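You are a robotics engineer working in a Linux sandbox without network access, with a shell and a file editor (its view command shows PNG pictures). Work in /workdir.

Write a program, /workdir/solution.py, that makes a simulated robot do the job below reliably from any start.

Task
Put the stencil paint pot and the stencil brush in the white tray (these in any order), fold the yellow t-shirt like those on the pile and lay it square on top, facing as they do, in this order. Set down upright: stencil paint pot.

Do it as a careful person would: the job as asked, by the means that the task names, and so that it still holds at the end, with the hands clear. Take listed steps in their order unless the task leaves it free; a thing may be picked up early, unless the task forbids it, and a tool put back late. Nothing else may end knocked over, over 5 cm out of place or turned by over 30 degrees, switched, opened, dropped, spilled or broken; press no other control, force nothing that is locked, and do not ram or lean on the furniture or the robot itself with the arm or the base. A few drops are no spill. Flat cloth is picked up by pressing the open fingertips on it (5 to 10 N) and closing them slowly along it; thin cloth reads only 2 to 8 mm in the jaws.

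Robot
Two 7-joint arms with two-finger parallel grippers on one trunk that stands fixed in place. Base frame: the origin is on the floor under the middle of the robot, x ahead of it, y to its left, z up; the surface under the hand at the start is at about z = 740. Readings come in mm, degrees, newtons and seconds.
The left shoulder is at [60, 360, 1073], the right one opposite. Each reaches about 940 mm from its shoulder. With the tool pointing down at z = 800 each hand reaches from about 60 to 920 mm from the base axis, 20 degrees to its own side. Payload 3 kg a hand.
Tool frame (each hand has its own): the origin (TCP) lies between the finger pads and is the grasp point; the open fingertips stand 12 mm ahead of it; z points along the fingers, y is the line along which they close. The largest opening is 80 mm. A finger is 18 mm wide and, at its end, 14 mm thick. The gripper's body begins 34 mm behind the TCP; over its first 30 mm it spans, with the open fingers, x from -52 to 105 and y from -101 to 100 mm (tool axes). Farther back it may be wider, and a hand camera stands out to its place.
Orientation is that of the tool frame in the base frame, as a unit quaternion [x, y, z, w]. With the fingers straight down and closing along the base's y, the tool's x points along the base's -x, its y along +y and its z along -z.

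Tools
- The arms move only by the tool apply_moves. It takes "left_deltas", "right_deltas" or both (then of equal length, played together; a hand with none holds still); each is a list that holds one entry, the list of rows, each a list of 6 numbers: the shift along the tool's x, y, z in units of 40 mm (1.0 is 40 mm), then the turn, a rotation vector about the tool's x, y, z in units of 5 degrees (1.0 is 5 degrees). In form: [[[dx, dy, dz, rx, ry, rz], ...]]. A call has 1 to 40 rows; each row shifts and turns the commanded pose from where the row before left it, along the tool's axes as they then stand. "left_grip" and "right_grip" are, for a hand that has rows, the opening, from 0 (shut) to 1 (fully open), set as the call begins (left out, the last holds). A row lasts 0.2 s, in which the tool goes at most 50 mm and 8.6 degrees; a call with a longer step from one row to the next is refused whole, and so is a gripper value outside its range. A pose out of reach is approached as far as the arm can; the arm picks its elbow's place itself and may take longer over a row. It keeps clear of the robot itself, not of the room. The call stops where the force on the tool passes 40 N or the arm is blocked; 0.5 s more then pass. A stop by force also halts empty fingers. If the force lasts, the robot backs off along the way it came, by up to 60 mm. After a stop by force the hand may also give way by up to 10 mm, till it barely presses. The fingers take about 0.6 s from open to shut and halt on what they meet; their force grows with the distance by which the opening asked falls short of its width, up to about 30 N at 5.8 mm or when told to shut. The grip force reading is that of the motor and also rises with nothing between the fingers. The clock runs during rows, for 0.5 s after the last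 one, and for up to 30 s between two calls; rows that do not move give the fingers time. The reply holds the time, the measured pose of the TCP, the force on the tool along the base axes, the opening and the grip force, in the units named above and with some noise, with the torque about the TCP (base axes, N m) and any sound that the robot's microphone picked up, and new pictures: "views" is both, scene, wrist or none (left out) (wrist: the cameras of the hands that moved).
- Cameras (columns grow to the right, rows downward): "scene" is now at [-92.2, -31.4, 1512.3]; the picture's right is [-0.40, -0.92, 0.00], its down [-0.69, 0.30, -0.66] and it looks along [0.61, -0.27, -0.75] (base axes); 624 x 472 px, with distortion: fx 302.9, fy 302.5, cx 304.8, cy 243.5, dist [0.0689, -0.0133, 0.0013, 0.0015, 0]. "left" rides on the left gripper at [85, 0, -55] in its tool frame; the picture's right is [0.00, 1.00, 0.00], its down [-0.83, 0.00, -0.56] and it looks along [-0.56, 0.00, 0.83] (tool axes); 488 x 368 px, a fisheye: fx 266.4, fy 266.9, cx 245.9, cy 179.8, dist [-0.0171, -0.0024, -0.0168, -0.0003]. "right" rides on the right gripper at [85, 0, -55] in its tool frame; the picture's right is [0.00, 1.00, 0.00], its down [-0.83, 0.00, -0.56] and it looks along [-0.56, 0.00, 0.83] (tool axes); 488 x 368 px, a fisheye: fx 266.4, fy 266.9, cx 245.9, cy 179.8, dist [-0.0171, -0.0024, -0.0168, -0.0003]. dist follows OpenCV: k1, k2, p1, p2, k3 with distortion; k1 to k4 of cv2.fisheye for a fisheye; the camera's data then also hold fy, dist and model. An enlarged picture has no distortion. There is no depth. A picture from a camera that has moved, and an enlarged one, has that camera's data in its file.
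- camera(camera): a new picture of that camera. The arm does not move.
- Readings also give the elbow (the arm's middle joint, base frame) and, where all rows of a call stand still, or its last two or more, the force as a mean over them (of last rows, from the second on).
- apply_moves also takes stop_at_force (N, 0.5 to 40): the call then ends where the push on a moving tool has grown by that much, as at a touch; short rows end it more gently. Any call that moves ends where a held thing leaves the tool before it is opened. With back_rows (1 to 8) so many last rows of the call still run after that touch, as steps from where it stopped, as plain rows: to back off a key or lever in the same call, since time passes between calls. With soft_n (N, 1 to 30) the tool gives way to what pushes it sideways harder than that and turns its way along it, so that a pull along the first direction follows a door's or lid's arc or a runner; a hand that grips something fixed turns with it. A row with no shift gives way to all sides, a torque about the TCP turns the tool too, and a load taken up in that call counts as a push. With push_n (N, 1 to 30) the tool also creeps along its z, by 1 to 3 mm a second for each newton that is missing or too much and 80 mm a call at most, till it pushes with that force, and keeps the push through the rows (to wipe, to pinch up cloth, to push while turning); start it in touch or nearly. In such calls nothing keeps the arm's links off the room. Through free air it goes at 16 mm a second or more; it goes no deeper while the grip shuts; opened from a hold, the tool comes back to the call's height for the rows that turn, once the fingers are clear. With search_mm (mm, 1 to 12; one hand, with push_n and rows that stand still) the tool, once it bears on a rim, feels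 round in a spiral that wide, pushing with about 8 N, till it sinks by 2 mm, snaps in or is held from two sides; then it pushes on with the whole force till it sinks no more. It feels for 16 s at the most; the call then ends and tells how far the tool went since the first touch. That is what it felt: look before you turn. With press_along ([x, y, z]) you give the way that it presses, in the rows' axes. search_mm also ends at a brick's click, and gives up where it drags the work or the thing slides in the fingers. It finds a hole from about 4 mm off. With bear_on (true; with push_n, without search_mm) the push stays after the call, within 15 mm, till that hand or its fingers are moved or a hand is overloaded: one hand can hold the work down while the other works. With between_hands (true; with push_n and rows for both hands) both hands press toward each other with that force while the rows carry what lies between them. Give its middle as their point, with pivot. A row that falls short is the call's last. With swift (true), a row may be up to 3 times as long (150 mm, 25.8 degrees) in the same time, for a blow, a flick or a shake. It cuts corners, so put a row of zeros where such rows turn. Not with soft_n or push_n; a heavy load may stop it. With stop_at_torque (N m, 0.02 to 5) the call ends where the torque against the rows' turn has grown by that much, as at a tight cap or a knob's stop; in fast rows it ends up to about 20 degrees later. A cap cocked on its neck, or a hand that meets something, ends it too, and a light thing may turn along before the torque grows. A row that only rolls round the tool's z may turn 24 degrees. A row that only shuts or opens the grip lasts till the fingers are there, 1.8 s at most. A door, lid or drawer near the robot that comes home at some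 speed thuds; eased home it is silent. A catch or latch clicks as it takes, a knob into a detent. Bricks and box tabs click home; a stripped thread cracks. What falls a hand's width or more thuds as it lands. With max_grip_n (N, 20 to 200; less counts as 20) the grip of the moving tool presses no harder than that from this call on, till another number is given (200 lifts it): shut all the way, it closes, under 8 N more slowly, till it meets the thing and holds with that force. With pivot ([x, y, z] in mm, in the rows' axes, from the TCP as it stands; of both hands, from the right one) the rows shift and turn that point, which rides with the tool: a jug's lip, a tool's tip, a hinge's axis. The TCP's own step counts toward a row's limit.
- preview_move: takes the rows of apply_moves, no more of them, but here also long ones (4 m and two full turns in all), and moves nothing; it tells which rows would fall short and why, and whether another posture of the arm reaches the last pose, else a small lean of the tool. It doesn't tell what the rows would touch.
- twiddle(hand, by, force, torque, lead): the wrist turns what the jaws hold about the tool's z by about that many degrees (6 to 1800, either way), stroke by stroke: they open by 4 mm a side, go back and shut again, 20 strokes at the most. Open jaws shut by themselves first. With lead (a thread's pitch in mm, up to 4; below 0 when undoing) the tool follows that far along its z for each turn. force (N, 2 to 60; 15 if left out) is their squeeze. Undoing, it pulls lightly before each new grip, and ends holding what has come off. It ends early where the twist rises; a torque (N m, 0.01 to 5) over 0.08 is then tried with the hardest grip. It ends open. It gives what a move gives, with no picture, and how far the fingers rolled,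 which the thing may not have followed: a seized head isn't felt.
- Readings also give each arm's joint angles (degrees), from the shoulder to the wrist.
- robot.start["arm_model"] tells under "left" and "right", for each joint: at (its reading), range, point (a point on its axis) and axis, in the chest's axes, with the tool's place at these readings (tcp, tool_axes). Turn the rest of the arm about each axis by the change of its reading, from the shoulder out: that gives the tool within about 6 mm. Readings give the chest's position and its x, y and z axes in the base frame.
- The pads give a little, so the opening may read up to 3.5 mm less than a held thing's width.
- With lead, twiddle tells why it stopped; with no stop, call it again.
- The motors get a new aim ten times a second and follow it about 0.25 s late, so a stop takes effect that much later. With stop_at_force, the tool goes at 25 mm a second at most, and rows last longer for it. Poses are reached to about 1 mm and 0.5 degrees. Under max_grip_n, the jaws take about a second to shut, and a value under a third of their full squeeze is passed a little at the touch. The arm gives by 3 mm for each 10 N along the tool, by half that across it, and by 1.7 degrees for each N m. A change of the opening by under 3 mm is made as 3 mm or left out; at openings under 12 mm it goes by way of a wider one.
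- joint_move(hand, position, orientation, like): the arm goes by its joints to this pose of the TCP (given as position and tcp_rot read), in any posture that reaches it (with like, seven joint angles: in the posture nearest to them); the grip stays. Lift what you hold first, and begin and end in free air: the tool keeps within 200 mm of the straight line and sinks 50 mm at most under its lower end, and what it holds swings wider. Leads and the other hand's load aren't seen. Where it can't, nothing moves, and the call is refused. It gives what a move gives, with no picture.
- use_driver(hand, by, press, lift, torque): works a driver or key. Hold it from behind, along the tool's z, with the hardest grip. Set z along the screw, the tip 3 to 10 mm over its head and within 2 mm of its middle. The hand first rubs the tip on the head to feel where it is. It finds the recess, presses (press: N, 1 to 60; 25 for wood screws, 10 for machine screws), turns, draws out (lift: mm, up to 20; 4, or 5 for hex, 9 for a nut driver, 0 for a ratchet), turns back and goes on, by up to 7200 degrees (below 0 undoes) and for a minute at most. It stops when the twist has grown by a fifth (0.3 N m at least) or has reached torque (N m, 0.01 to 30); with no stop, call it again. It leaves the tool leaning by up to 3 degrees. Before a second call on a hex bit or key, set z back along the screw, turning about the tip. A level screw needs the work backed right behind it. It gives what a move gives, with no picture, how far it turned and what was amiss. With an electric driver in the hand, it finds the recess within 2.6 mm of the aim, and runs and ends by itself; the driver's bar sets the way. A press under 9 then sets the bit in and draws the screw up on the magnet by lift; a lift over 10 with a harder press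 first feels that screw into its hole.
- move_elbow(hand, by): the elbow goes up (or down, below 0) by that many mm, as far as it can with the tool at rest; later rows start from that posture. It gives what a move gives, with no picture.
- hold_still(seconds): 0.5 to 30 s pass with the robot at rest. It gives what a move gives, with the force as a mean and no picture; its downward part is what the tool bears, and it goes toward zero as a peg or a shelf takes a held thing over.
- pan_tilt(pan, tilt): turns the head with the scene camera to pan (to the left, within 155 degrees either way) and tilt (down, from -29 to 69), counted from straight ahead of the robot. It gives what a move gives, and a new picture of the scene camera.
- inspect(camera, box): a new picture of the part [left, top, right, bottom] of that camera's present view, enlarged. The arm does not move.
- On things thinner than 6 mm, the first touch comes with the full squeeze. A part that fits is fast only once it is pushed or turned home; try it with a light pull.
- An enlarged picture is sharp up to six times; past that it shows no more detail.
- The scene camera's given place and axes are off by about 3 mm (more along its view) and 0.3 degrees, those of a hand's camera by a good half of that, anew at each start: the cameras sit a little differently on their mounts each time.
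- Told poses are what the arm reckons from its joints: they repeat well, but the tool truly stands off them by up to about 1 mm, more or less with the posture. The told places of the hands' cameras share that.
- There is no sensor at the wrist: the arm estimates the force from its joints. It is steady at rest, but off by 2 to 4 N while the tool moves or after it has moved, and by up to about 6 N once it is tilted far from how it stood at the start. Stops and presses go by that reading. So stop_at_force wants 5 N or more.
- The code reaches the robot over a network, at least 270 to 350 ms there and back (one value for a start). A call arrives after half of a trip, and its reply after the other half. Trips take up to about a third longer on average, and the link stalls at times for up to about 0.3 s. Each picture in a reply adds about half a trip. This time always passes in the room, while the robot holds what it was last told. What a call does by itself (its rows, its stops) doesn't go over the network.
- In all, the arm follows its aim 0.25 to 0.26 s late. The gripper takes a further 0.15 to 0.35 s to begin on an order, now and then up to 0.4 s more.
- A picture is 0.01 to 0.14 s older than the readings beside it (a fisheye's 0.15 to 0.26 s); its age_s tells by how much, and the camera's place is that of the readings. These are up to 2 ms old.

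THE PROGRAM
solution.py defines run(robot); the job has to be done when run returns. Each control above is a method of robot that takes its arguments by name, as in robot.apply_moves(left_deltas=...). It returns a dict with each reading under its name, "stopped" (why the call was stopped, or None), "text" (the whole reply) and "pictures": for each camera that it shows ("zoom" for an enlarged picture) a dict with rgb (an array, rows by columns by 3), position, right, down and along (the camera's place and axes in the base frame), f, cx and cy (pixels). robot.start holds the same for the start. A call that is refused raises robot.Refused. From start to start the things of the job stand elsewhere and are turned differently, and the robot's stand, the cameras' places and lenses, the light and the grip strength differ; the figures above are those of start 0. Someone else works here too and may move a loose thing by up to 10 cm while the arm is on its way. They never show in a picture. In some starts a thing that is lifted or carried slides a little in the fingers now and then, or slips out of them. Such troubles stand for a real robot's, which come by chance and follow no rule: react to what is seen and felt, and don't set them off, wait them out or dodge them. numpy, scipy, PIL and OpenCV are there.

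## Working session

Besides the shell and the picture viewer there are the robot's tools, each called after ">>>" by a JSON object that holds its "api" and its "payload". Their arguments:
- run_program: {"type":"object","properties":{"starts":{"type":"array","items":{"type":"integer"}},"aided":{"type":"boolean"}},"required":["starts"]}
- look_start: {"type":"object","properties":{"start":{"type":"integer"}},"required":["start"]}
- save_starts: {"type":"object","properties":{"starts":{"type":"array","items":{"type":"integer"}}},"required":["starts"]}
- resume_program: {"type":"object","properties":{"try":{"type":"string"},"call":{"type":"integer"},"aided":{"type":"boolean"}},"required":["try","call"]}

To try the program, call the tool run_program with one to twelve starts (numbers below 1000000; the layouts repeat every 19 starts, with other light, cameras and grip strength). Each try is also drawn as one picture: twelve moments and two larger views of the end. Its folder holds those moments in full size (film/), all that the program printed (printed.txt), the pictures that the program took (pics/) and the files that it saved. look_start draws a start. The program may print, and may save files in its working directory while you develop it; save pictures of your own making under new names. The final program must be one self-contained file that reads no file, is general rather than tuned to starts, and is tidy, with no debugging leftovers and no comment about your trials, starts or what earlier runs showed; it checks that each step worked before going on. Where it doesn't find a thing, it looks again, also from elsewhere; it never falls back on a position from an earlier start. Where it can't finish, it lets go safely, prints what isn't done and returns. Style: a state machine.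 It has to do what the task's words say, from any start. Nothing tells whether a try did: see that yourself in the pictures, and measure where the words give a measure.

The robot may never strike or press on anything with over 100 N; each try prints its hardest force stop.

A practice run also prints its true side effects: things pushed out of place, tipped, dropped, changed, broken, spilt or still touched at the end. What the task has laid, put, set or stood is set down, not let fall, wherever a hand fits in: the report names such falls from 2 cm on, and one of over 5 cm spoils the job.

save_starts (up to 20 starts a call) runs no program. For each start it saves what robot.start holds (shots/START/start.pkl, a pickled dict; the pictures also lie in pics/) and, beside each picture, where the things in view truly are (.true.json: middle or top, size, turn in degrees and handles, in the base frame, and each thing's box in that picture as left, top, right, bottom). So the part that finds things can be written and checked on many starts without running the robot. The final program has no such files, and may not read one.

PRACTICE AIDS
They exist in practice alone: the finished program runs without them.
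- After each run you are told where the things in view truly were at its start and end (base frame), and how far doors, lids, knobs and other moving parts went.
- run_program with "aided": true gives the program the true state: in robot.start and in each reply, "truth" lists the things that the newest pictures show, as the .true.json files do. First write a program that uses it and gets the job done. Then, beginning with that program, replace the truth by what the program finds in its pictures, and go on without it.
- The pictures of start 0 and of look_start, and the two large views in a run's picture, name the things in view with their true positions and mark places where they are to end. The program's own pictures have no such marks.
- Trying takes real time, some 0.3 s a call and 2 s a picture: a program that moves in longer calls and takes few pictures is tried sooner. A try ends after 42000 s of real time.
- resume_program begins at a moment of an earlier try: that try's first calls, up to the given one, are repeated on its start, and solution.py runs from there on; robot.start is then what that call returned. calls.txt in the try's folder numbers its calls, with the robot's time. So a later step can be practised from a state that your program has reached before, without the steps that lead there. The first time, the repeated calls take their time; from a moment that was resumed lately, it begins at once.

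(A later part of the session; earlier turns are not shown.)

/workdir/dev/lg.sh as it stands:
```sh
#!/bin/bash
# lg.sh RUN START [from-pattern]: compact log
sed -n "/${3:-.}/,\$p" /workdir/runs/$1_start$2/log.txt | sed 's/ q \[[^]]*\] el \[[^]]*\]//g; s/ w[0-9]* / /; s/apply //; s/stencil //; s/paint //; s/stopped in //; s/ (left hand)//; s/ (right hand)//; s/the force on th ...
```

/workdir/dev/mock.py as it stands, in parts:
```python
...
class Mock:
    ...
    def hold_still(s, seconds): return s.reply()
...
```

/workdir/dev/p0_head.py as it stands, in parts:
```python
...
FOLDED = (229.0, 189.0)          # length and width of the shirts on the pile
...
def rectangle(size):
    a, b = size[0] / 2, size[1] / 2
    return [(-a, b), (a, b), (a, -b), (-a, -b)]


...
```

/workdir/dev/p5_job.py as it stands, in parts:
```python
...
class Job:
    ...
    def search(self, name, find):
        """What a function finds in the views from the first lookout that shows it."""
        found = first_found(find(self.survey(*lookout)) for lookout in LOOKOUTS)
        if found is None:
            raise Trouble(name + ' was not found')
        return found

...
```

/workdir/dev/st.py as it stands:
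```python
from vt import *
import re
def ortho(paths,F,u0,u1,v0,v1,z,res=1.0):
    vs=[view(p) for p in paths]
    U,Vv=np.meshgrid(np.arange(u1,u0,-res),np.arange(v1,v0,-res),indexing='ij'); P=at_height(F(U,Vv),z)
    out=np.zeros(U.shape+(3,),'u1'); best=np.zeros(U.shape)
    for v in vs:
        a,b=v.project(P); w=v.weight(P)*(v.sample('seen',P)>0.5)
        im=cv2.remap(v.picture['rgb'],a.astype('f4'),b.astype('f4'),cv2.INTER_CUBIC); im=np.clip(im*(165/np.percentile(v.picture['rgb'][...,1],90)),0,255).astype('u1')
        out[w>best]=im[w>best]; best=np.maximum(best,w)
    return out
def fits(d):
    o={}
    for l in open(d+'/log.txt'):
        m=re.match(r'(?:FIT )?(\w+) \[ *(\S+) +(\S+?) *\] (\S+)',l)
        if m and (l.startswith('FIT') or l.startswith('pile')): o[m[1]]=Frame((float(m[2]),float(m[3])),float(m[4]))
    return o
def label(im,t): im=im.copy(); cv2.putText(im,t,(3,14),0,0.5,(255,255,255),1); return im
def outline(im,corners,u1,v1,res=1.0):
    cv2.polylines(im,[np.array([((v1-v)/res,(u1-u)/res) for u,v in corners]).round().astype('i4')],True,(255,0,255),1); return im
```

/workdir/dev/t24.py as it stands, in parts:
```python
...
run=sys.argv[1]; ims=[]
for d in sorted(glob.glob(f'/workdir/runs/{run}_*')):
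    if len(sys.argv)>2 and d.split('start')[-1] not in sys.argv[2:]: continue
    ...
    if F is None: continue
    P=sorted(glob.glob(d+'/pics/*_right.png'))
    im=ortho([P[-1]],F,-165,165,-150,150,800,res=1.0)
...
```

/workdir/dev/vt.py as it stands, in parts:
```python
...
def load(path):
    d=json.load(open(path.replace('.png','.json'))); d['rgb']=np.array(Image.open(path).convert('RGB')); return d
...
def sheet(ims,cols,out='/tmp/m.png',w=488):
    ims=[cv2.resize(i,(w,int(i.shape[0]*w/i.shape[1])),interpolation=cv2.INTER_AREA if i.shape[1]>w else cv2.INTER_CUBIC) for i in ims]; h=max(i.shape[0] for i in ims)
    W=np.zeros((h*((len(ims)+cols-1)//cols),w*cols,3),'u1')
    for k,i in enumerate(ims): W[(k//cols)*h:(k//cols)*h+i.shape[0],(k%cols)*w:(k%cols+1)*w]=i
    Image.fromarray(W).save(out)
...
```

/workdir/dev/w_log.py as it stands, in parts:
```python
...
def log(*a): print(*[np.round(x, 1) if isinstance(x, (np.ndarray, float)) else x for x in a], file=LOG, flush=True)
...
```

View /workdir/runs/021_start144/film.png

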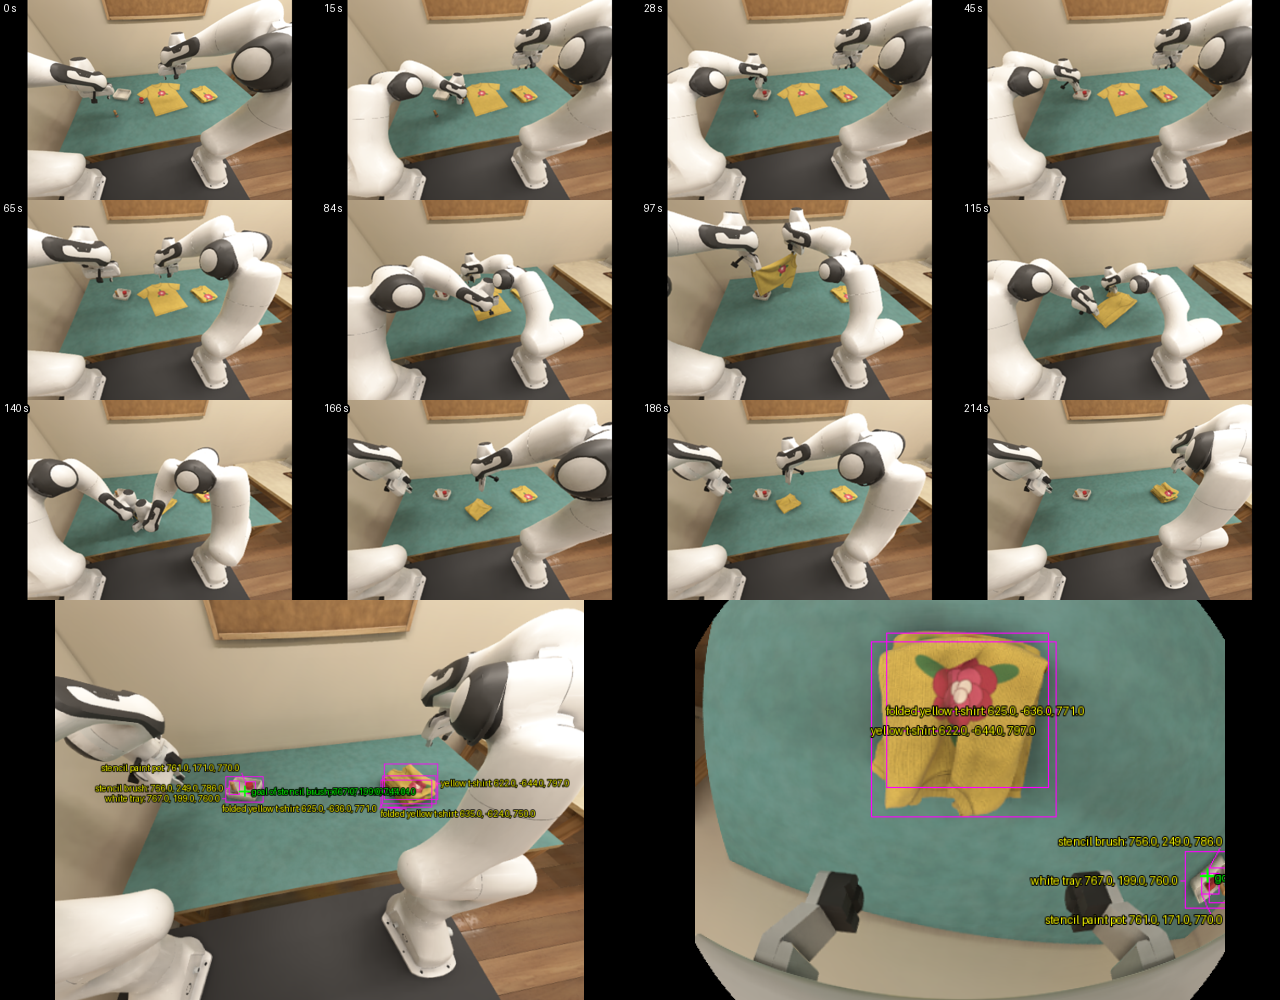

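```bash
cd /workdir/dev; W=200 ./lg.sh 021 144 "STATE check_second_side"; echo; grep -A14 "STATE fold_hem" ../runs/021_start139/log.txt | cut -c1-260; sed -n '/STATE turn_over/,$p' ../runs/021_start139/log.txt | cut -c1-200
```

```text
STATE check_second_side
49 t 129.9 | l 428 -0 1020 -56 0 -0 F-0.8 gap 25.0 | r 622 -280 1020 125 0 0 F-0.3 gap 25.6  right left
fit [411.2  47.6] -56.3 [185.  175.9 434.8] agree 1.00
FIT B [411.2  47.6] -56.3
TRUTH {'name': 'yellow t-shirt', 'centre': [536.0, -139.0, 747.0], 'corners': [[337.0, 1.0, 742.0], [580.0, -341.0, 756.0], [711.0, -260.0, 743.0], [483.0, 96.0, 752.0]], 'top_z': 766.0, 'own_corners'
STATE fold_hem
50 joint t 132.2 | r 622 -280 1020 125 0 0 F-0.4 gap 25.6 
51 t 138.3 | l 473 82 760 -146 -0 0 F-0.6 gap 35.8 | r 357 5 760 33 -0 -0 F0.5 gap 36.5 
52 t 139.7 | l 472 81 756 -146 0 -0 F8.9 gap 35.5 | r 357 5 756 33 0 -0 F4.6 gap 36.5 
53 t 142.1 | l 473 80 756 -146 0 -1 F6.6 gap 1.9 | r 358 5 756 33 0 -0 F7.3 gap 3.2 
54 t 143.5 | l 475 81 814 -147 -0 0 F-0.7 gap 1.9 | r 356 -2 814 34 -0 0 F-1.7 gap 3.2 
55 t 147.7 | l 539 -13 931 -146 -0 0 F-0.2 gap 1.9 | r 418 -92 931 34 -0 0 F0.4 gap 3.2  right left
fit [339.6 150.1] -57.0 [] agree 0.70
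56 t 151.5 | l 626 -158 781 -147 -2 5 F-1.1 gap 1.9 | r 505 -238 780 33 -5 8 F0.1 gap 3.2 
57 t 152.9 | l 626 -158 781 -147 -2 5 F-0.8 gap 16.0 | r 505 -238 780 33 -5 8 F-0.2 gap 16.0 
58 t 154.8 | l 642 -184 774 -147 4 -1 F-0.8 gap 16.0 | r 521 -262 774 33 -6 8 F0.1 gap 16.0 
59 t 157.2 | l 641 -77 970 -147 0 -0 F-2.5 gap 16.0 | r 424 -219 969 33 0 -0 F-0.2 gap 16.0 
60 joint t 159.7 | l 641 -77 969 -147 0 -0 F0.2 gap 16.0 
61 t 163.4 | l 522 329 1051 -85 -0 -20 F-0.4 gap 16.0 
STATE check_fold
62 t 165.6 | r 509 -164 1025 71 -0 -0 F0.7 gap 79.7  right
fit [ 521.7 -135.2] -56.3 [222.  182.5] agree 0.97
63 t 169.2 | r 591 -647 1049 20 -0 0 F-0.2 gap 79.7  right
fit [ 628.7 -633.7] 14.5 [] agree 1.00
FIT package [ 521.7 -135.2] -56.3
pile [ 628.7 -633.7] 14.5
tow start [613.9 -49.9] -65.7
TRUTH {'name': 'yellow t-shirt', 'centre': [517.0, -129.0, 754.0], 'corners': [[389.0, -99.0, 748.0], [506.0, -265.0, 750.0], [644.0, -174.0, 743.0], [543.0, -9.0, 755.0]], 'top_z': 795.0, 'own_corner
STATE line_up
64 t 173.8 | r 541 -116 766 -56 0 -0 F1.1 gap 79.7 
65 t 175.4 | r 540 -116 763 -56 0 -0 F4.8 gap 79.7 
66 t 177.7 | r 634 -35 761 -66 -0 -0 F6.0 gap 80.0 
67 t 178.9 | r 633 -36 840 -66 0 0 F-0.6 gap 79.7 
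68 t 183.8 | r 605 -85 1026 74 -0 -0 F-0.6 gap 79.7  right
69 joint t 185.9 | r 604 -84 1027 74 -0 0 F0.1 gap 79.7 
fit [608.1 -54.2] -65.0 [222.8 182.1] agree 0.97
TRUTH {'name': 'yellow t-shirt', 'centre': [605.0, -47.0, 753.0], 'corners': [[484.0, 3.0, 748.0], [574.0, -179.0, 753.0], [724.0, -110.0, 743.0], [649.0, 67.0, 755.0]], 'top_z': 794.0, 'own_corners':
STATE line_up
TRUTH {'name': 'yellow t-shirt', 'centre': [605.0, -47.0, 753.0], 'corners': [[484.0, 3.0, 748.0], [574.0, -179.0, 753.0], [724.0, -110.0, 743.0], [649.0, 67.0, 755.0]], 'top_z': 794.0, 'own_corners':
STATE turn_over
70 t 188.8 | r 568 35 765 25 3 -6 F-0.1 gap 44.8 
71 t 190.2 | r 567 34 758 25 3 -6 F1.3 gap 44.8 
72 t 193.0 | r 568 33 756 25 3 -6 F6.4 gap 4.2 
73 t 194.6 | r 572 23 824 25 -0 -0 F0.0 gap 4.2 
74 t 200.1 | r 746 -350 818 25 -6 14 F0.4 gap 4.2  right
STATE tow
75 t 206.7 | r 537 -659 812 -75 14 4 F-0.4 gap 4.2 
76 t 208.1 | r 537 -659 812 -75 15 4 F0.7 gap 30.1 
77 t 209.9 | r 535 -659 950 -76 0 0 F-0.3 gap 30.1 
STATE check_pile
78 t 213.5 | r 590 -646 1049 20 -0 -0 F-1.2 gap 80.0  right
fit [ 628.9 -639.8] 14.1 [227.5 186.3] agree 0.80
TRUTH {'name': 'yellow t-shirt', 'centre': [622.0, -644.0, 797.0], 'corners': [[514.0, -581.0, 806.0], [560.0, -741.0, 813.0], [746.0, -695.0, 814.0], [684.0, -532.0, 792.0]], 'top_z': 826.0, 'own_cor

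STATE fold_hem
   50 joint t 131.0 w2004 | r 611 -276 1020 124 0 -0 F-1.0 gap 25.4 q [ 6  5  3  0 55] el [-345 1381] 
   51 apply t 137.2 w2023 | l 460 87 761 -145 -0 0 F-0.6 gap 36.3 q [ 10  29  20 -31  19] el [ 296 1311] | r 345 5 761 35 -0 -0 F-0.9 gap 36.4 q [ 38  26  11 -19  14] el [-218 1322] 
   52 apply t 138.7 w2071 | l 460 87 756 -145 0 -0 F6.2 gap 36.1 q [ 10  30  19 -32  18] el [ 294 1307] | r 346 6 756 35 -0 -0 F9.2 gap 36.3 q [ 39  27  10 -19  14] el [-214 1318] 
   53 apply t 140.8 w2138 | l 461 86 756 -145 0 -0 F9.4 gap 3.2 q [ 11  30  18 -32  18] el [ 292 1307] | r 346 5 756 35 -0 0 F7.6 gap 3.2 q [ 38  27  10 -19  13] el [-215 1318] 
   54 apply t 142.3 w2172 | l 464 85 813 -145 -1 0 F-0.3 gap 3.1 q [  4  22  28 -24  25] el [ 311 1339] | r 346 1 814 35 -0 -0 F0.8 gap 3.2 q [ 33  17  16 -13  21] el [-250 1353] 
   55 apply t 146.5 w2308 | l 527 -7 931 -145 -0 0 F-0.7 gap 3.1 q [-16  32  59 -35  53] el [ 350 1317] | r 410 -89 932 36 0 -0 F-0.7 gap 3.2 q [24 -5 14  2 37] el [-320 1395]  right left
   fit [324.7 148.1] -55.3 [] agree 0.66
   56 apply t 150.5 w2505 | l 619 -151 782 -145 -4 7 F0.3 gap 3.1 q [ 24  75  42 -44  75] el [ 182 1093] | r 501 -234 780 34 -5 8 F0.0 gap 3.2 q [-8 24 20  3 20] el [-359 1332] 
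   57 apply t 156.3 w2786 | l 620 -151 781 -145 -4 7 F0.3 gap 16.1 q [ 24  75  42 -44  75] el [ 182 1093] | r 501 -234 780 34 -6 8 F-0.5 gap 16.2 q [-8 24 20  3 21] el [-359 1332] 
   58 apply t 158.4 w2861 | l 637 -176 774 -145 2 1 F0.3 gap 16.1 q [ 20  84  59 -66  72] el [ 187 1063] | r 518 -258 774 35 -5 8 F-1.4 gap 16.2 q [-10  26  19   2  21] el [-369 1325] 
   59 apply t 160.1 w2932 | l 639 -181 808 -145 2 1 F1.1 gap 16.1 q [ 17  89  77 -82  81] el [ 193 1060] | r 522 -263 816 35 -6 9 F-1.3 gap 16.2 q [-13  19  22   5  28] el [-369 1347] 
   NOTE left hand out of reach, approached as far as the arm can: row 1 (row 1: the arm would meet the other arm; short by 8.0 mm and 0.0 degrees)
   60 apply t 165.0 w2943 | l 535 247 1016 -95 1 -17 F1.2 gap 16.1 q [-80  76 103 -61  76] el [ 643 1165] STOP stopped in row 13 (left hand): the arm was blocked; the commanded pose
RAISED Setback('the arm was stopped in row 13 (left hand): the arm was blocked; the commanded pose is now the measured one')
STATE turn_over
   71 apply t 197.1 w3515 | r 786 -37 770 20 5 -4 F3.1 gap 44.7 q [26 71 -2 -5 57] el [-220 1097] STOP stopped in row 8 (right hand): the force on the tool passed its limit 
RAISED Setback('the arm was stopped in row 8 (right hand): the force on the tool passed its limit at 40 N (the readings are from after the stop); the commanded pose is now the measured one')
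TRUTH {'name': 'yellow t-shirt', 'centre': [820.0, -120.0, 752.0], 'corners': [[703.0, -65.0, 753.0], [776.0, -253.0, 765.0], [940.0, -182.0, 763.0], [864.0, 3.0, 751.0]], 'top_z': 776.0, 'own_corners
   72 apply t 198.6 w3633 | l 535 247 1016 -95 0 -17 F1.3 gap 16.1 q [-80  76 103 -61  76] el [ 643 1166] | r 787 -38 771 20 5 -4 F0.1 gap 44.7 q [26 71 -2 -5 57] el [-220 1097] 
   73 apply t 200.3 w3705 | l 535 247 1016 -95 0 -18 F1.4 gap 16.1 q [-80  76 103 -61  76] el [ 643 1166] | r 787 -38 940 20 5 -4 F1.2 gap 44.7 q [26 56 -2 -5 70] el [-227 1182] 
STATE check_fold
   74 apply t 202.8 w3711 | r 804 -162 1025 62 -0 -0 F-1.8 gap 79.7 q [12 48  6 -5 79] el [-293 1223]  right
   fit [ 822.1 -130.2] -69.3 [221.4 195.3] agree 1.00
   75 apply t 207.2 w3720 | r 690 -778 1048 14 -0 0 F-1.4 gap 79.7 q [-28  43  -9   7  79] el [-502 1247]  right
   fit [ 732.1 -767.7] -13.8 [] agree 0.96
FIT package [ 822.1 -130.2] -69.3
pile [ 732.1 -767.7] -13.8
tow start [ 823.1 -130. ] -69.4
TRUTH {'name': 'yellow t-shirt', 'centre': [820.0, -120.0, 752.0], 'corners': [[703.0, -65.0, 753.0], [776.0, -253.0, 765.0], [940.0, -182.0, 763.0], [865.0, 3.0, 751.0]], 'top_z': 776.0, 'own_corners
STATE line_up
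TRUTH {'name': 'yellow t-shirt', 'centre': [820.0, -120.0, 752.0], 'corners': [[703.0, -65.0, 753.0], [776.0, -253.0, 765.0], [940.0, -182.0, 763.0], [865.0, 3.0, 751.0]], 'top_z': 776.0, 'own_corners
STATE turn_over
   76 apply t 212.5 w3742 | r 789 -37 768 20 5 -4 F2.4 gap 44.7 q [26 72 -1 -5 56] el [-221 1094] 
   77 apply t 214.0 w3814 | r 789 -39 760 20 6 -4 F-0.3 gap 44.7 q [26 72 -2 -6 56] el [-220 1090] 
   78 apply t 216.7 w4022 | r 791 -39 761 21 6 -4 F6.5 gap 3.4 q [26 72 -2 -6 55] el [-221 1089] 
   79 apply t 218.4 w4147 | r 791 -52 821 21 1 0 F-1.5 gap 3.2 q [22 66  2 -2 63] el [-237 1124] 
   80 apply t 223.8 w4452 | r 936 -436 818 20 35 11 F0.9 gap 3.2 q [-12  74  13  11  24] el [-411 1083]  right
STATE tow
   81 apply t 231.8 w4904 | r 640 -745 812 -104 14 -3 F-1.0 gap 3.2 q [-22  42 -12  30  25] el [-478 1252] 
   82 apply t 233.1 w4979 | r 640 -745 811 -104 14 -3 F-1.1 gap 30.3 q [-22  42 -12  30  25] el [-478 1252] 
   83 apply t 234.9 w5030 | r 638 -744 950 -104 0 -0 F-1.9 gap 30.3 q [-15  34 -23  15  58] el [-452 1292] 
STATE check_pile
   84 apply t 239.3 w5038 | r 692 -778 1049 14 -0 0 F-1.6 gap 80.0 q [-31  44  -4   3  80] el [-509 1243]  right
   fit [ 738.5 -758.9] -12.7 [234.7 203.6] agree 0.93
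RAISED Trouble('the t-shirt does not lie square on the pile')
TRUTH {'name': 'yellow t-shirt', 'centre': [730.0, -757.0, 794.0], 'corners': [[620.0, -833.0, 793.0], [848.0, -826.0, 783.0], [844.0, -684.0, 783.0], [648.0, -659.0, 806.0]], 'top_z': 817.0, 'own_cor
   85 apply t 240.9 w5042 | l 535 247 1016 -95 0 -17 F1.5 gap 16.1 q [-80  76 103 -61  75] el [ 643 1167] | r 693 -778 1049 14 -0 0 F-1.5 gap 80.0 q [-31  44  -4   3  80] el [-509 1243] 
   86 apply t 242.0 w5044 | l 535 247 1016 -95 0 -17 F1.7 gap 16.1 q [-80  76 103 -61  75] el [ 643 1167] | r 692 -778 1049 14 -0 0 F-1.6 gap 80.0 q [-31  44  -4   3  80] el [-509 1243] 
```

```bash
cd /workdir/dev; cat > t25.py <<'E'
# per start: strip, package (ortho), after roll (raw), final
from st import *
import sys
run=sys.argv[1]; ims=[]
for d in sorted(glob.glob(f'/workdir/runs/{run}_*')):
    if len(sys.argv)>2 and d.split('start')[-1] not in sys.argv[2:]: continue
    F=fits(d); P=sorted(glob.glob(d+'/pics/*_right.png')); L=open(d+'/log.txt').read().split('\n')
    # states of each right picture
    st=[]; cur=None
    for l in L:
        if l.startswith('STATE'): cur=l.split()[1]
        elif re.match(r'\s+\d+ \w+ t ',l) and re.search(r'(?<!\()right( |$)',l.split(']')[-1].replace('(right hand)','')): st.append(cur)
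    P=P[-len(st):]
    pk=[p for p,s in zip(P,st) if s=='check_fold'][0]
    ims.append(label(ortho([pk],F['package'],-150,150,-150,150,756,res=1.0),d.split('start')[-1]))
    ro=[p for p,s in zip(P,st) if s=='turn_over']
    ims.append(load(ro[-1])['rgb'][:,60:428] if ro else np.zeros((300,300,3),'u1'))
    ims.append(outline(ortho([P[-1]],F['pile'],-150,150,-150,150,800,res=1.0),rectangle(FOLDED),150,150))
sheet(ims,6,w=260)
E
rm -f /tmp/m.png; python3 t25.py 021
```

```text
(no output)
```

View /tmp/m.png

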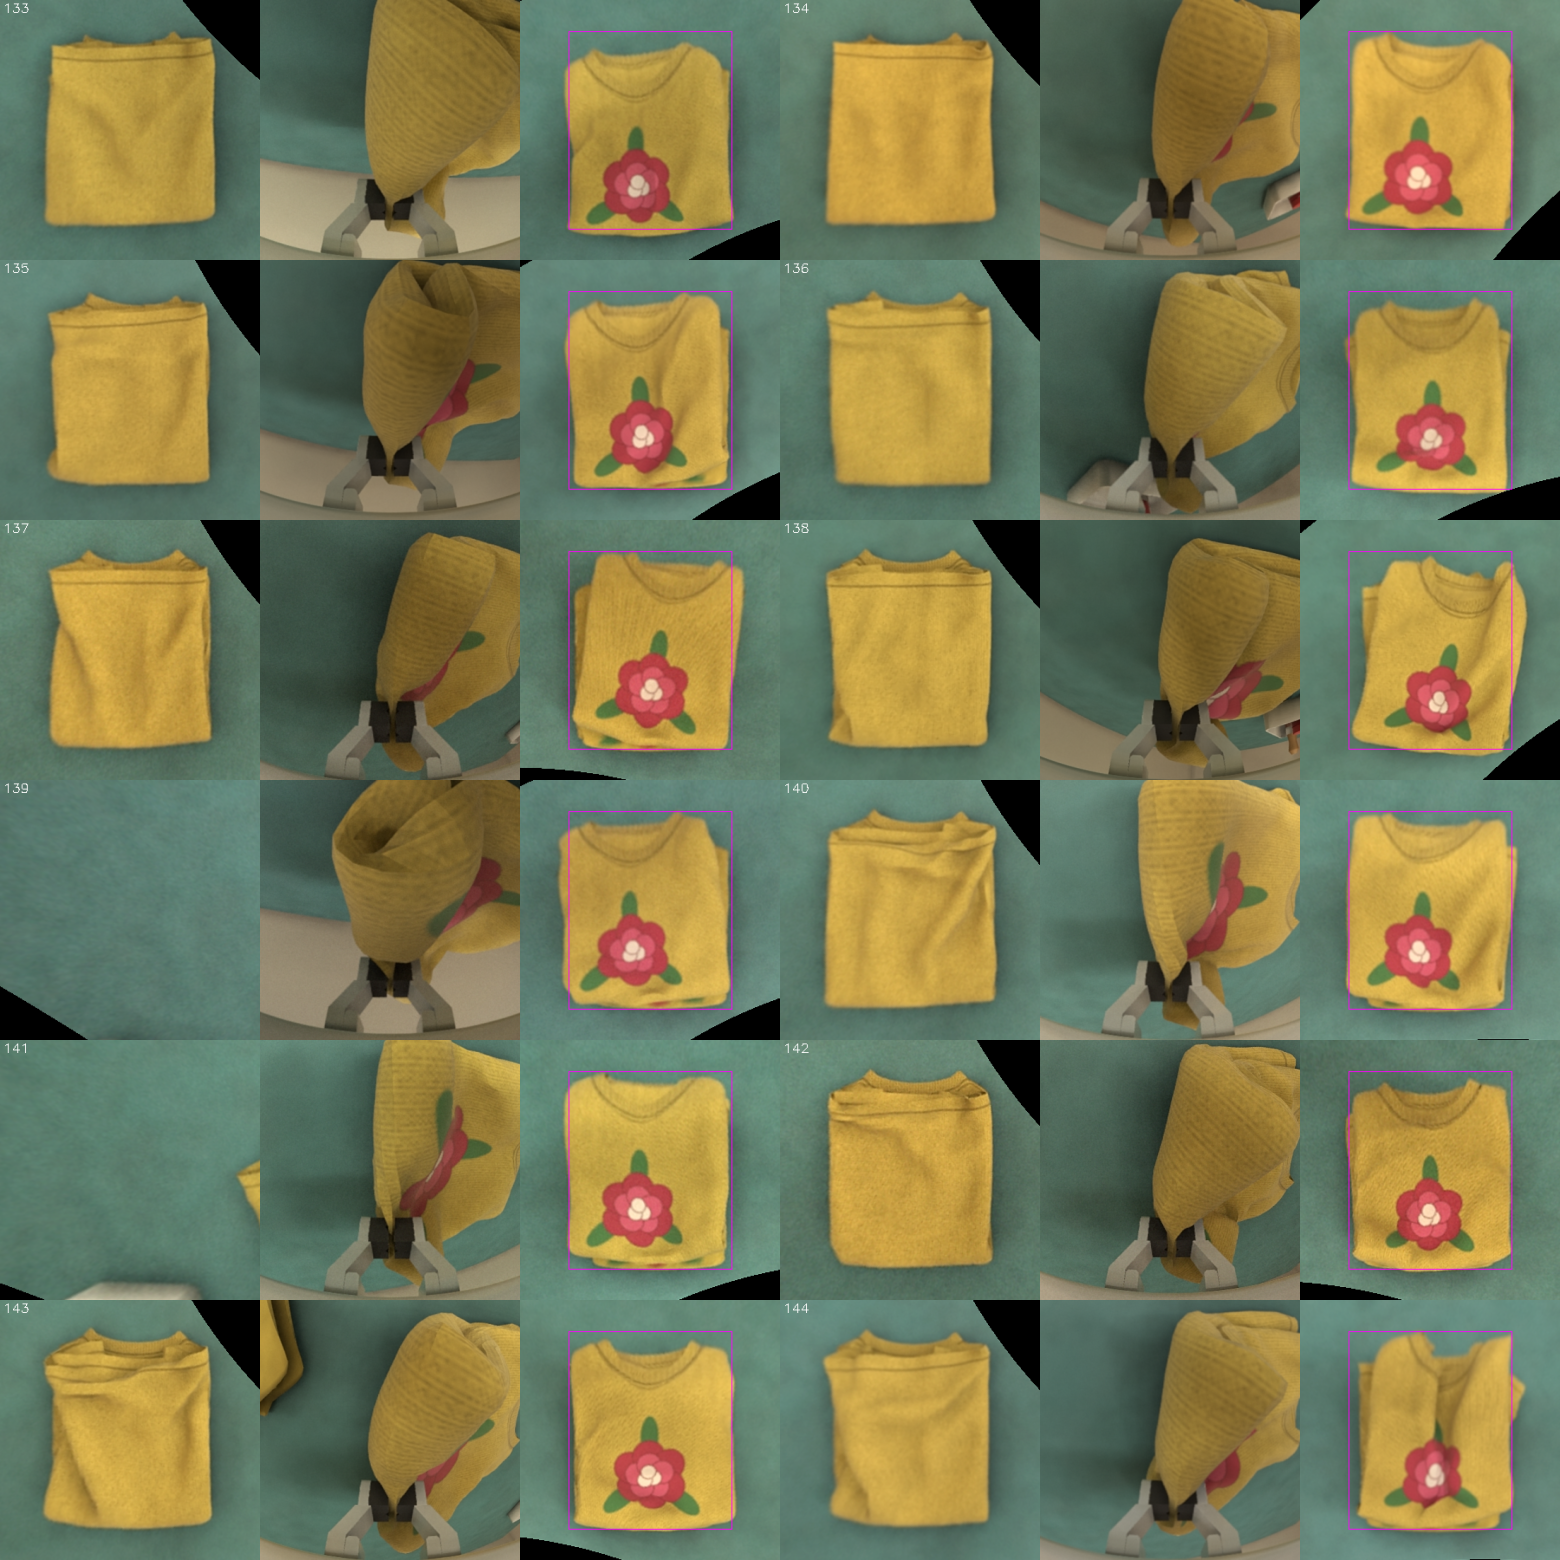

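```bash
cd /workdir/dev; ls; ls ../runs | sed 's/_start.*//' | uniq -c | tr '\n' ' '; sed -n '/def fold_hem/,$p;/hem/,$p' e9.py | cut -c1-220 | head -150
```

```text
build.sh
e1.py
e10.py
e2.py
e3.py
e4.py
e5.py
e6.py
e7.py
e8.py
e9.py
h_items.py
h_tip.py
h_tip2.py
kin.py
lay.py
lg.sh
lib0.py
lib1.py
mk.sh
mock.py
mont.py
old
oview.py
p0_head.py
p1_arms.py
p2_see.py
p3_find.py
p4_fold.py
p5_job.py
plan0.py
reach.py
rep.py
st.py
sum.sh
t1.py
t10.py
t11.py
t12.py
t13.py
t14.py
t15.py
t16.py
t17.py
t18.py
t19.py
t2.py
t20.py
t21.py
t22.py
t23.py
t24.py
t25.py
t3.py
t4.py
t5.py
t6.py
t7.py
t8.py
t9.py
tow0.py
vis0.py
vt.py
w_log.py
      1 002       1 003       1 004       3 005       1 006      12 007       4 008       3 009      12 010      12 011      12 012      12 013      12 014      12 015      12 016       7 017       8 018       6 019       6 020      12 021         # hem
        strip = f.sizes
        spread = 70; opening, u0 = 36, 6; rel = 1; log('variant hem', spread, opening, u0, rel)
        def two(G, u, z, w=spread+2, lean=0): return dict(left=pose(G(u, w), z, G.angle-90, -lean*G.u), right=pose(G(u, -w), z, G.angle+90, -lean*G.u))
        a.move(dict(left=pose(G(0, 110), 900, G.angle-90), right=pose(G(200, -80), 900, G.angle+90)), two(G, u0, 840, 78), two(G, u0, CLOTH_Z+5, spread), grip=opening); s.note('hem down')
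        s.pinch(HANDS)
        rep = a.move(two(G, 10, 775), two(G, 10, CLOTH_Z+205), two(G, 60, CLOTH_Z+200), two(G, 120, CLOTH_Z+175), step=28, views='both'); s.note('hem up')
        f = Fit(s.views(rep), 'cloth', TABLE+7, G.moved(-HEM_DRAG, 0), lambda: [(280, strip[1]/2)]+both_sides_folded(*strip)[1:-1]+[(280, -strip[1]/2)], reaches=(70, 35, 15, 12)); s.show('neck', f)
        log('drag', G.local(f.frame.origin), f.frame.angle-G.angle); G = f.frame
        end = 410 + (45-opening)/2
        a.move(two(G, end-95, CLOTH_Z+140), two(G, end-35, CLOTH_Z+80, lean=5), two(G, end, CLOTH_Z+24, lean=10), step=28, views='both'); s.note('hem over')
        a.stay(HANDS, grip=(40, 16, 28)[rel])
        if rel: a.move(two(G, end+30, CLOTH_Z+(0, 18, 14)[rel], lean=10), step=15)
        K = G.moved(448-229/2, 0)
        a.move(two(G, end+(0, 35, 35)[rel], CLOTH_Z+60, lean=10), two(G, end+15, 880, 78), dict(left=pose((480, 120), 1000, -90), right=pose(K(30, -40), 950, G.angle+90)))
        rep = a.move(dict(left=pose((520, 330), 1050, -85, (0, -20)), right=pose(K(0, -50), 1010, G.angle+90)), views='both'); s.note('hem done')
        f = Fit(s.views(rep, ('right',)), 'cloth', TABLE+14, K, folded, FOLDED); s.show('package', f); K = f.frame; L = f.sizes[0]
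        a.untwist('right'); a.untwist('left'); s.note('untwisted')
        # carry
        mode, hands, N = (('side', 1, 5), ('side', 1, 8), ('side', 1, 3), ('side', 2, 4), ('side', 2, 6), ('side', 2, 3), ('side', 2, 5), ('side', 2, 4),
                          ('fold', 1, 5), ('fold', 1, 8), ('fold', 2, 4), ('fold', 2, 6))[n]
        inset, opening = ((8, 50), (14, 50), (13, 44))[n % 3]; Q = pile; h = (122, 95)[n % 2]; W = f.sizes[1]
        log('variant carry', mode, hands, N, inset, opening, h)
        PARK = pose((520, 330), 1050, -85, (0, -20))
        def zoom(p):
            v = View(a.call('camera', camera='left')['pictures']['left'], True); x, y = v.project(p); w = int(np.clip(266*210/length(p-v.position), 45, 130))
            x, y = int(np.clip(x, w, 487-w)), int(np.clip(y, w, 367-w)); a.call('inspect', camera='left', box=[x-w, y-w, x+w, y+w])
        def at(F, u, z, lean=0): return dict(right=pose(F(u, 0), z, F.angle+90, lean*F.u))
        def look(tag, X, up, z=TABLE+14):
            rep = a.move(dict(right=pose(X.origin-40*heading(Q.angle), z+270, Q.angle), left=PARK), views='wrist', grip=80); s.note(tag)
            vs = s.views(rep, ('right',)); a.untwist('right'); a.untwist('left'); s.note('untwisted')
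            if z < 770: vs[0].forget(Q.place(rectangle(FOLDED)), PILE_EDGE_Z)
            m = Map(vs, Frame(X.origin, 0), (-240, 240), (-240, 240), z)
            R, g = m.best_place(m['cloth']-m['table'], folded(L, W), np.arange(-70, 71, 4)+X.angle, margin=2)
            f = Fit(vs, 'cloth', z, R, folded, (L, W), reaches=(25, 12, 12)); s.show(tag, f)
            log('PIC', tag, rep['t'], 'off', X.local(f.frame.origin), wrap(f.frame.angle-X.angle))
            return f.frame
        def shove(X, Y):
            turn = wrap(Y.angle-X.angle); d = Y.origin-X.origin
            off = d/length(d)*min(length(d)/5, 25)-a.outward('right', Y.origin)*np.clip(a.radius('right', Y.origin)-765, 0, 50); off = Frame((0, 0), X.angle+turn/2).local(off)
            fr = [Frame(X.origin+t*d, X.angle+t*turn) for t in np.linspace(0, 1, 2+int(abs(turn)/15))]
            yaw = lambda F: F.angle-X.angle-turn+Q.angle
            a.move(*[dict(right=pose(fr[0].place(off), z, yaw(fr[0]))) for z in (860, CLOTH_Z+10)], grip=80)
            a.stay(['right'], 4, push_n=N); s.note('pressed'); z = a.pose('right')[2]-0.3*N
            a.move(*[dict(right=pose(F.place(off), z, yaw(F))) for F in fr[1:]], step=18, push_n=N); s.note('shoved')
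            a.move(dict(right=raised(a.pose('right'), 80)))
        def spin(X, phi, turn):
            def two(phi, z, w=67): return dict(left=pose(X.origin+w*heading(phi), z, phi-180), right=pose(X.origin-w*heading(phi), z, phi))
            a.move(dict(left=pose(X.origin+200*heading(phi), 950, phi-180), right=two(phi, 950, 80)['right']), two(phi, 860, 75), two(phi, CLOTH_Z+10), grip=80)
            a.stay(HANDS, 4, push_n=N); s.note('pressed2'); z = (a.pose('right')[2]+a.pose('left')[2])/2-0.3*N
            a.move(*[two(phi+t*turn, z) for t in np.linspace(0, 1, 2+int(abs(turn)/7))[1:]], push_n=N); s.note('spun')
            a.move(two(phi+turn, 860, 75), dict(left=pose(X.origin+200*heading(phi+turn), 980, phi+turn-180), right=two(phi+turn, 950, 75)['right']))
            return X.moved(0, 0, turn)
        up = mode == 'fold'
        if up:
            for back in range(0, 201, 20):
                X = K.moved(L-back+95, 0, 180)
                if box_distance(Q, FOLDED, along_outline(X.place(rectangle(FOLDED)))[0]).min() > 70 and (hands == 1 or a.radius('left', X.origin) < 810): break
            log('back', back)
            F0 = K.moved(-L/2+8, 0); F1 = F0.moved(-back, 0)
            a.move(at(F0, 0, 850), at(F0, 0, CLOTH_Z+10), grip=50); s.pinch(['right'])
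            a.move(at(F0, 0, 775), at(F1, 0, 790), at(F1, 15, TABLE+66), at(F1, 70, TABLE+100), at(F1, 150, TABLE+110, -5), at(F1, 250, TABLE+110, -10),
                   at(F1, 330, TABLE+100, -15), at(F1, 2*L+20, TABLE+75, -15), at(F1, 2*L+60, TABLE+45, -15), at(F1, 2*L+80, TABLE+28, -15), step=25); s.note('rolled')
            a.stay(['right'], grip=30); a.move(at(F1, 2*L+92, TABLE+70, -10), at(F1, 2*L+80, 900))
            K = look('rolled', X, up)
        for delta in range(0, 26, 3):
            T = Q.moved(0, 95, -delta).moved(0, 185 if up else 235)
            if a.radius('right', T(0, -95 if up else 95)) > 350: break
        log('delta', delta)
        if hands == 2:
            if up: K = spin(K, K.angle, -90)
            K = look('spun', spin(K, K.angle+90, wrap(Q.angle-K.angle)), up)
        for i in range(3):
            if length(K.origin-T.origin) < 15 and abs(wrap(K.angle-T.angle)) < 6: break
            shove(K, T); K = look('shove%d' % i, T, up)
        a.move(dict(left=pose((600, 60), 1120, bearing(Q.origin-(600, 60)), 25*heading(bearing(Q.origin-(600, 60))))))
        F0 = K.moved(0, (inset-W/2) if up else (W/2-inset), -90); E = Q.moved(0, 0, -90)
        a.move(at(F0, 0, 850), at(F0, 0, CLOTH_Z+10), grip=opening); s.pinch(['right'])
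        if up: a.move(at(F0, 0, 775), at(F0, 15, 800), at(E, -125, TABLE+h, -15), step=25)
        else: a.move(at(F0, 0, 775), at(F0, 12, TABLE+0.6*h), at(F0, 55, TABLE+0.9*h), at(F0, 120, TABLE+h, -5), at(F0, 200, TABLE+h, -10), step=25)
        s.note('rolling'); zoom(at_height(Q(0, 240), 790))
        a.move(at(E, -80, TABLE+h, -15), step=25); s.note('edge'); zoom(at_height(Q(0, 170), 790))
        a.move(at(E, -10, TABLE+min(h, 110), -15), step=25); s.note('mid'); zoom(at_height(Q(0, 100), 790))
        a.move(at(E, W/2-37, PILE_TOP+45, -15), at(E, W/2-7, PILE_TOP+28, -15), step=25); s.note('laid'); zoom(at_height(Q.origin, 800))
        a.stay(['right'], grip=30)
        a.move(at(E, W/2+5, PILE_TOP+70, -10), at(E, W/2-7, 950))
        a.move(dict(right=pose(Q(-50, 0), 1050, Q.angle)), views='wrist', grip=80); s.note('end'); zoom(at_height(Q.origin, 800))
        t = s.T['yellow t-shirt']; c = vec(*t['centre'][:2]); X = Frame(c, bearing(vec(*t['neck'][:2])-c)).moved(5, 0)
        log('OFF', Q.local(X.origin), wrap(X.angle-Q.angle), 'pile', [s.T.get('folded yellow t-shirt'+i, {}).get(k_) for i in '10' for k_ in ('centre', 'yaw')])
        a.move(dict(right=pose(Q(-200, 100), 930, Q.angle-25)), views='wrist')
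def run(robot):
    import traceback
    try: Job(robot).run()
    except Exception as e: log(traceback.format_exc()); print('ERROR', repr(e)[:100])
```

```bash
cd /workdir; for s in 133 134 135 136 137 138 139 140 141 142 143 144; do echo $s; grep -E "^(FIT B|FIT package|pile|tow start|tray)" runs/021_start$s/log.txt | tr '\n' ';' | cut -c1-330; echo; grep TRUTH runs/021_start$s/log.txt | tail -1 | cut -c35-400; done; cat runs/021_start144/printed.txt; tail -3 runs/021_start144/calls.txt
```

```text
133
tray [755.9  31.3] 62.2 [755.0, 34.0, 760.0];tray [755.9  31. ] 62.1 [755.0, 34.0, 760.0];FIT B [421.6  53.2] -60.7;FIT package [ 525.9 -135.5] -63.1;pile [ 573.2 -803.1] -22.3;tow start [ 803.2 -213. ] -72.5;

centre': [559.0, -791.0, 793.0], 'corners': [[445.0, -850.0, 807.0], [637.0, -898.0, 783.0], [681.0, -732.0, 778.0], [504.0, -677.0, 814.0]], 'top_z': 822.0, 'own_corners': [[670.0, -786.0, 788.0], [648.0, -858.0, 791.0], [581.0, -763.0, 789.0], [572.0, -866.0, 806.0]], 'lies_open': 0.28, 'neck': [670.0, -825.0, 785.0]}
134
tray [765.8 139.3] 72.3 [764.0, 139.0, 760.0];tray [765.8 139.6] 73.0 [764.0, 139.0, 760.0];FIT B [402.   50.8] -55.8;FIT package [ 518.2 -129.7] -58.2;pile [ 544.9 -587.2] -26.4;tow start [585.5  -4.2] -36.6;

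centre': [532.0, -584.0, 793.0], 'corners': [[404.0, -611.0, 797.0], [576.0, -706.0, 791.0], [668.0, -554.0, 796.0], [495.0, -456.0, 798.0]], 'top_z': 815.0, 'own_corners': [[638.0, -605.0, 787.0], [596.0, -668.0, 793.0], [558.0, -562.0, 790.0], [536.0, -660.0, 798.0]], 'lies_open': 0.28, 'neck': [637.0, -634.0, 783.0]}
135
tray [802.1 234.2] -56.9 [802.0, 236.0, 760.0];tray [802.1 234.8] -56.6 [802.0, 236.0, 760.0];FIT B [400.1  47.5] -55.5;FIT package [ 513.1 -134.3] -53.3;pile [ 612.  -665.4] -14.8;tow start [712.3 -20.1] -55.0;

centre': [608.0, -662.0, 795.0], 'corners': [[512.0, -729.0, 823.0], [695.0, -760.0, 799.0], [723.0, -592.0, 784.0], [529.0, -557.0, 805.0]], 'top_z': 829.0, 'own_corners': [[708.0, -662.0, 788.0], [696.0, -720.0, 792.0], [635.0, -628.0, 790.0], [636.0, -727.0, 804.0]], 'lies_open': 0.26, 'neck': [722.0, -681.0, 782.0]}
136
tray [818.4 114.3] -70.6 [819.0, 114.0, 760.0];tray [819.1 114.4] -70.4 [819.0, 114.0, 760.0];FIT B [399.8  46.5] -55.1;FIT package [ 532.6 -126.1] -55.9;pile [ 782.6 -735.9] -3.3;tow start [395.3 114.2] -25.1;

centre': [766.0, -732.0, 793.0], 'corners': [[661.0, -813.0, 802.0], [884.0, -812.0, 788.0], [881.0, -654.0, 788.0], [681.0, -645.0, 807.0]], 'top_z': 826.0, 'own_corners': [[868.0, -698.0, 785.0], [860.0, -789.0, 787.0], [778.0, -684.0, 790.0], [800.0, -800.0, 798.0]], 'lies_open': 0.28, 'neck': [886.0, -743.0, 783.0]}
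137
tray [803.1 194.6] 81.7 [805.0, 196.0, 760.0];tray [802.8 194.3] 81.7 [805.0, 196.0, 760.0];FIT B [395.1  44. ] -54.7;FIT package [ 526.2 -130.8] -55.8;pile [ 692.5 -725. ] 27.0;tow start [ 553.6 -129.9] -58.2;

centre': [694.0, -738.0, 793.0], 'corners': [[581.0, -685.0, 801.0], [631.0, -849.0, 797.0], [825.0, -779.0, 789.0], [762.0, -622.0, 791.0]], 'top_z': 817.0, 'own_corners': [[781.0, -694.0, 789.0], [799.0, -747.0, 789.0], [686.0, -666.0, 796.0], [755.0, -786.0, 800.0]], 'lies_open': 0.27, 'neck': [806.0, -703.0, 781.0]}
138
tray [723.5 159.2] -73.5 [725.0, 159.0, 760.0];tray [723.9 159.3] -73.3 [725.0, 159.0, 760.0];FIT B [412.1  58.1] -55.8;FIT package [ 531.3 -121.2] -56.4;pile [ 624.9 -530.3] -10.8;tow start [561.   21.7] -21.0;

centre': [607.0, -542.0, 795.0], 'corners': [[500.0, -593.0, 814.0], [712.0, -639.0, 796.0], [716.0, -465.0, 791.0], [548.0, -431.0, 802.0]], 'top_z': 829.0, 'own_corners': [[707.0, -523.0, 787.0], [689.0, -609.0, 786.0], [634.0, -500.0, 791.0], [624.0, -616.0, 799.0]], 'lies_open': 0.27, 'neck': [710.0, -593.0, 783.0]}
139
tray [730.9  85.4] 8.1 [731.0, 85.0, 760.0];tray [730.5  85.8] 8.3 [731.0, 85.0, 760.0];FIT B [399.7  50.5] -55.0;FIT package [ 515.1 -132.7] -54.0;pile [ 732.2 -767.8] -13.8;tow start [ 823.2 -130.5] -69.4;FIT package [ 822.1 -130.2] -69.3;pile [ 732.1 -767.7] -13.8;tow start [ 823.1 -130. ] -69.4;

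centre': [730.0, -757.0, 794.0], 'corners': [[620.0, -833.0, 793.0], [848.0, -826.0, 783.0], [844.0, -684.0, 783.0], [648.0, -659.0, 806.0]], 'top_z': 817.0, 'own_corners': [[837.0, -734.0, 788.0], [819.0, -812.0, 791.0], [744.0, -735.0, 795.0], [761.0, -824.0, 808.0]], 'lies_open': 0.27, 'neck': [844.0, -774.0, 781.0]}
140
tray [798.  144.8] -59.3 [799.0, 147.0, 760.0];tray [797.7 144.5] -58.9 [799.0, 147.0, 760.0];FIT B [405.4  44.4] -55.1;FIT package [ 527.1 -134.3] -55.7;pile [ 528.3 -646.4] 6.8;tow start [615.3 -99.3] -78.4;

centre': [521.0, -646.0, 795.0], 'corners': [[419.0, -566.0, 796.0], [433.0, -740.0, 810.0], [636.0, -718.0, 793.0], [624.0, -547.0, 792.0]], 'top_z': 824.0, 'own_corners': [[619.0, -590.0, 787.0], [614.0, -702.0, 788.0], [529.0, -602.0, 796.0], [568.0, -700.0, 800.0]], 'lies_open': 0.28, 'neck': [635.0, -636.0, 782.0]}
141
tray [740.5  62. ] -82.9 [739.0, 61.0, 760.0];tray [741.  62.] -82.9 [739.0, 61.0, 760.0];FIT B [409.   49.2] -55.5;FIT package [ 526.8 -133.2] -56.7;pile [ 618.5 -686.5] -5.7;tow start [ 786.1 -148.6] -80.9;FIT package [ 781.4 -148.3] -81.0;pile [ 618.1 -686.3] -5.7;tow start [ 785.9 -149.5] -80.9;

centre': [619.0, -685.0, 795.0], 'corners': [[518.0, -759.0, 816.0], [719.0, -768.0, 792.0], [733.0, -604.0, 786.0], [532.0, -585.0, 791.0]], 'top_z': 830.0, 'own_corners': [[726.0, -655.0, 792.0], [710.0, -744.0, 791.0], [636.0, -644.0, 790.0], [654.0, -750.0, 806.0]], 'lies_open': 0.28, 'neck': [731.0, -693.0, 781.0]}
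142
tray [708.4 219.9] -82.0 [712.0, 219.0, 760.0];tray [708.5 219.7] -81.8 [712.0, 219.0, 760.0];FIT B [405.8  46.7] -54.9;FIT package [ 534.7 -132.4] -56.3;pile [ 694.5 -668.8] 34.2;tow start [ 559.6 -139.1] -61.0;

centre': [682.0, -676.0, 794.0], 'corners': [[565.0, -650.0, 815.0], [657.0, -791.0, 813.0], [824.0, -685.0, 795.0], [719.0, -543.0, 791.0]], 'top_z': 831.0, 'own_corners': [[740.0, -588.0, 791.0], [795.0, -658.0, 790.0], [671.0, -632.0, 793.0], [745.0, -707.0, 796.0]], 'lies_open': 0.28, 'neck': [776.0, -611.0, 783.0]}
143
tray [725.5 142. ] -77.7 [725.0, 142.0, 760.0];tray [725.4 142.1] -77.8 [725.0, 142.0, 760.0];FIT B [411.8  51.4] -56.4;FIT package [ 528.3 -131.2] -57.0;pile [ 555.2 -646. ] 32.3;tow start [ 464.4 -164.2] -62.9;

centre': [547.0, -655.0, 796.0], 'corners': [[423.0, -626.0, 798.0], [522.0, -780.0, 792.0], [684.0, -669.0, 791.0], [586.0, -522.0, 794.0]], 'top_z': 820.0, 'own_corners': [[605.0, -559.0, 792.0], [659.0, -646.0, 786.0], [541.0, -612.0, 790.0], [612.0, -687.0, 811.0]], 'lies_open': 0.27, 'neck': [638.0, -595.0, 783.0]}
144
tray [768.1 196.4] 67.6 [767.0, 199.0, 760.0];tray [768.3 196.7] 67.8 [767.0, 199.0, 760.0];FIT B [411.2  47.6] -56.3;FIT package [ 521.7 -135.2] -56.3;pile [ 628.7 -633.7] 14.5;tow start [613.9 -49.9] -65.7;

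centre': [622.0, -644.0, 797.0], 'corners': [[514.0, -581.0, 806.0], [560.0, -741.0, 813.0], [746.0, -695.0, 814.0], [684.0, -532.0, 792.0]], 'top_z': 826.0, 'own_corners': [[704.0, -586.0, 788.0], [721.0, -689.0, 786.0], [632.0, -589.0, 791.0], [672.0, -697.0, 810.0]], 'lies_open': 0.25, 'neck': [722.0, -622.0, 783.0]}
Done.
76 208.1 s apply_moves
77 209.9 s apply_moves
78 213.5 s apply_moves
```

```bash
cd /workdir; cp solution.py dev/old/sol_021.py; cat > solution.py <<'E'
import time
def run(robot):
    print('begin', time.strftime('%H:%M:%S'), robot.start['t'])
    for _ in range(3): robot.hold_still(seconds=5)
    print('end', time.strftime('%H:%M:%S'))
E
head -12 runs/021_start144/calls.txt; cat runs/021_start144/calls.txt | wc -l
```

```text
1 2.3 s apply_moves
2 8.0 s apply_moves
3 10.2 s apply_moves
4 11.6 s apply_moves
5 14.7 s apply_moves
6 16.8 s apply_moves
7 19.6 s apply_moves
8 22.4 s apply_moves
9 25.2 s apply_moves
10 26.4 s apply_moves
11 27.9 s apply_moves
12 30.4 s apply_moves
78
```

>>> {"api": "resume_program", "payload": {"try": "021_start144", "call": 6, "aided": true}}

```text
start 144: the program ran to its end; ended at 35 s after 3 calls; force stops 0; side effects: tee paint is still touched; picture: runs/022_start144/film.png
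truly, at the start (base frame, mm): stencil paint pot middle [639.0, 10.0, 766.0], turned 168.0 degrees; white tray inside top [767.0, 199.0, 744.0], turned -112.0 degrees; stencil brush middle [508.0, 241.0, 782.0], turned 101.0 degrees; yellow t-shirt middle [696.0, -222.0, 742.0], its own corners (two of the hem, then the upper outer ends) [[440.0, -97.0, 742.0], [496.0, -425.0, 742.0], [852.0, -451.0, 743.0], [767.0, 46.0, 743.0]], the middle of its top edge [896.0, -187.0, 742.0], 100% lying open; white tray middle [767.0, 199.0, 760.0], turned -112.0 degrees
truly, at the end (base frame, mm): stencil paint pot middle [637.0, 11.0, 766.0], turned 169.0 degrees; white tray inside top [767.0, 199.0, 744.0], turned -112.0 degrees; stencil brush middle [508.0, 241.0, 782.0], turned 101.0 degrees; yellow t-shirt middle [696.0, -222.0, 742.0], its own corners (two of the hem, then the upper outer ends) [[440.0, -97.0, 742.0], [496.0, -425.0, 742.0], [852.0, -451.0, 743.0], [767.0, 46.0, 743.0]], the middle of its top edge [896.0, -187.0, 742.0], 100% lying open; white tray middle [767.0, 199.0, 760.0], turned -112.0 degrees; folded yellow t-shirt middle [625.0, -636.0, 771.0], turned -76.0 degrees; folded yellow t-shirt middle [635.0, -624.0, 750.0], turned -79.0 degrees
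begin 05:00:02 16.8
end 05:00:42
```

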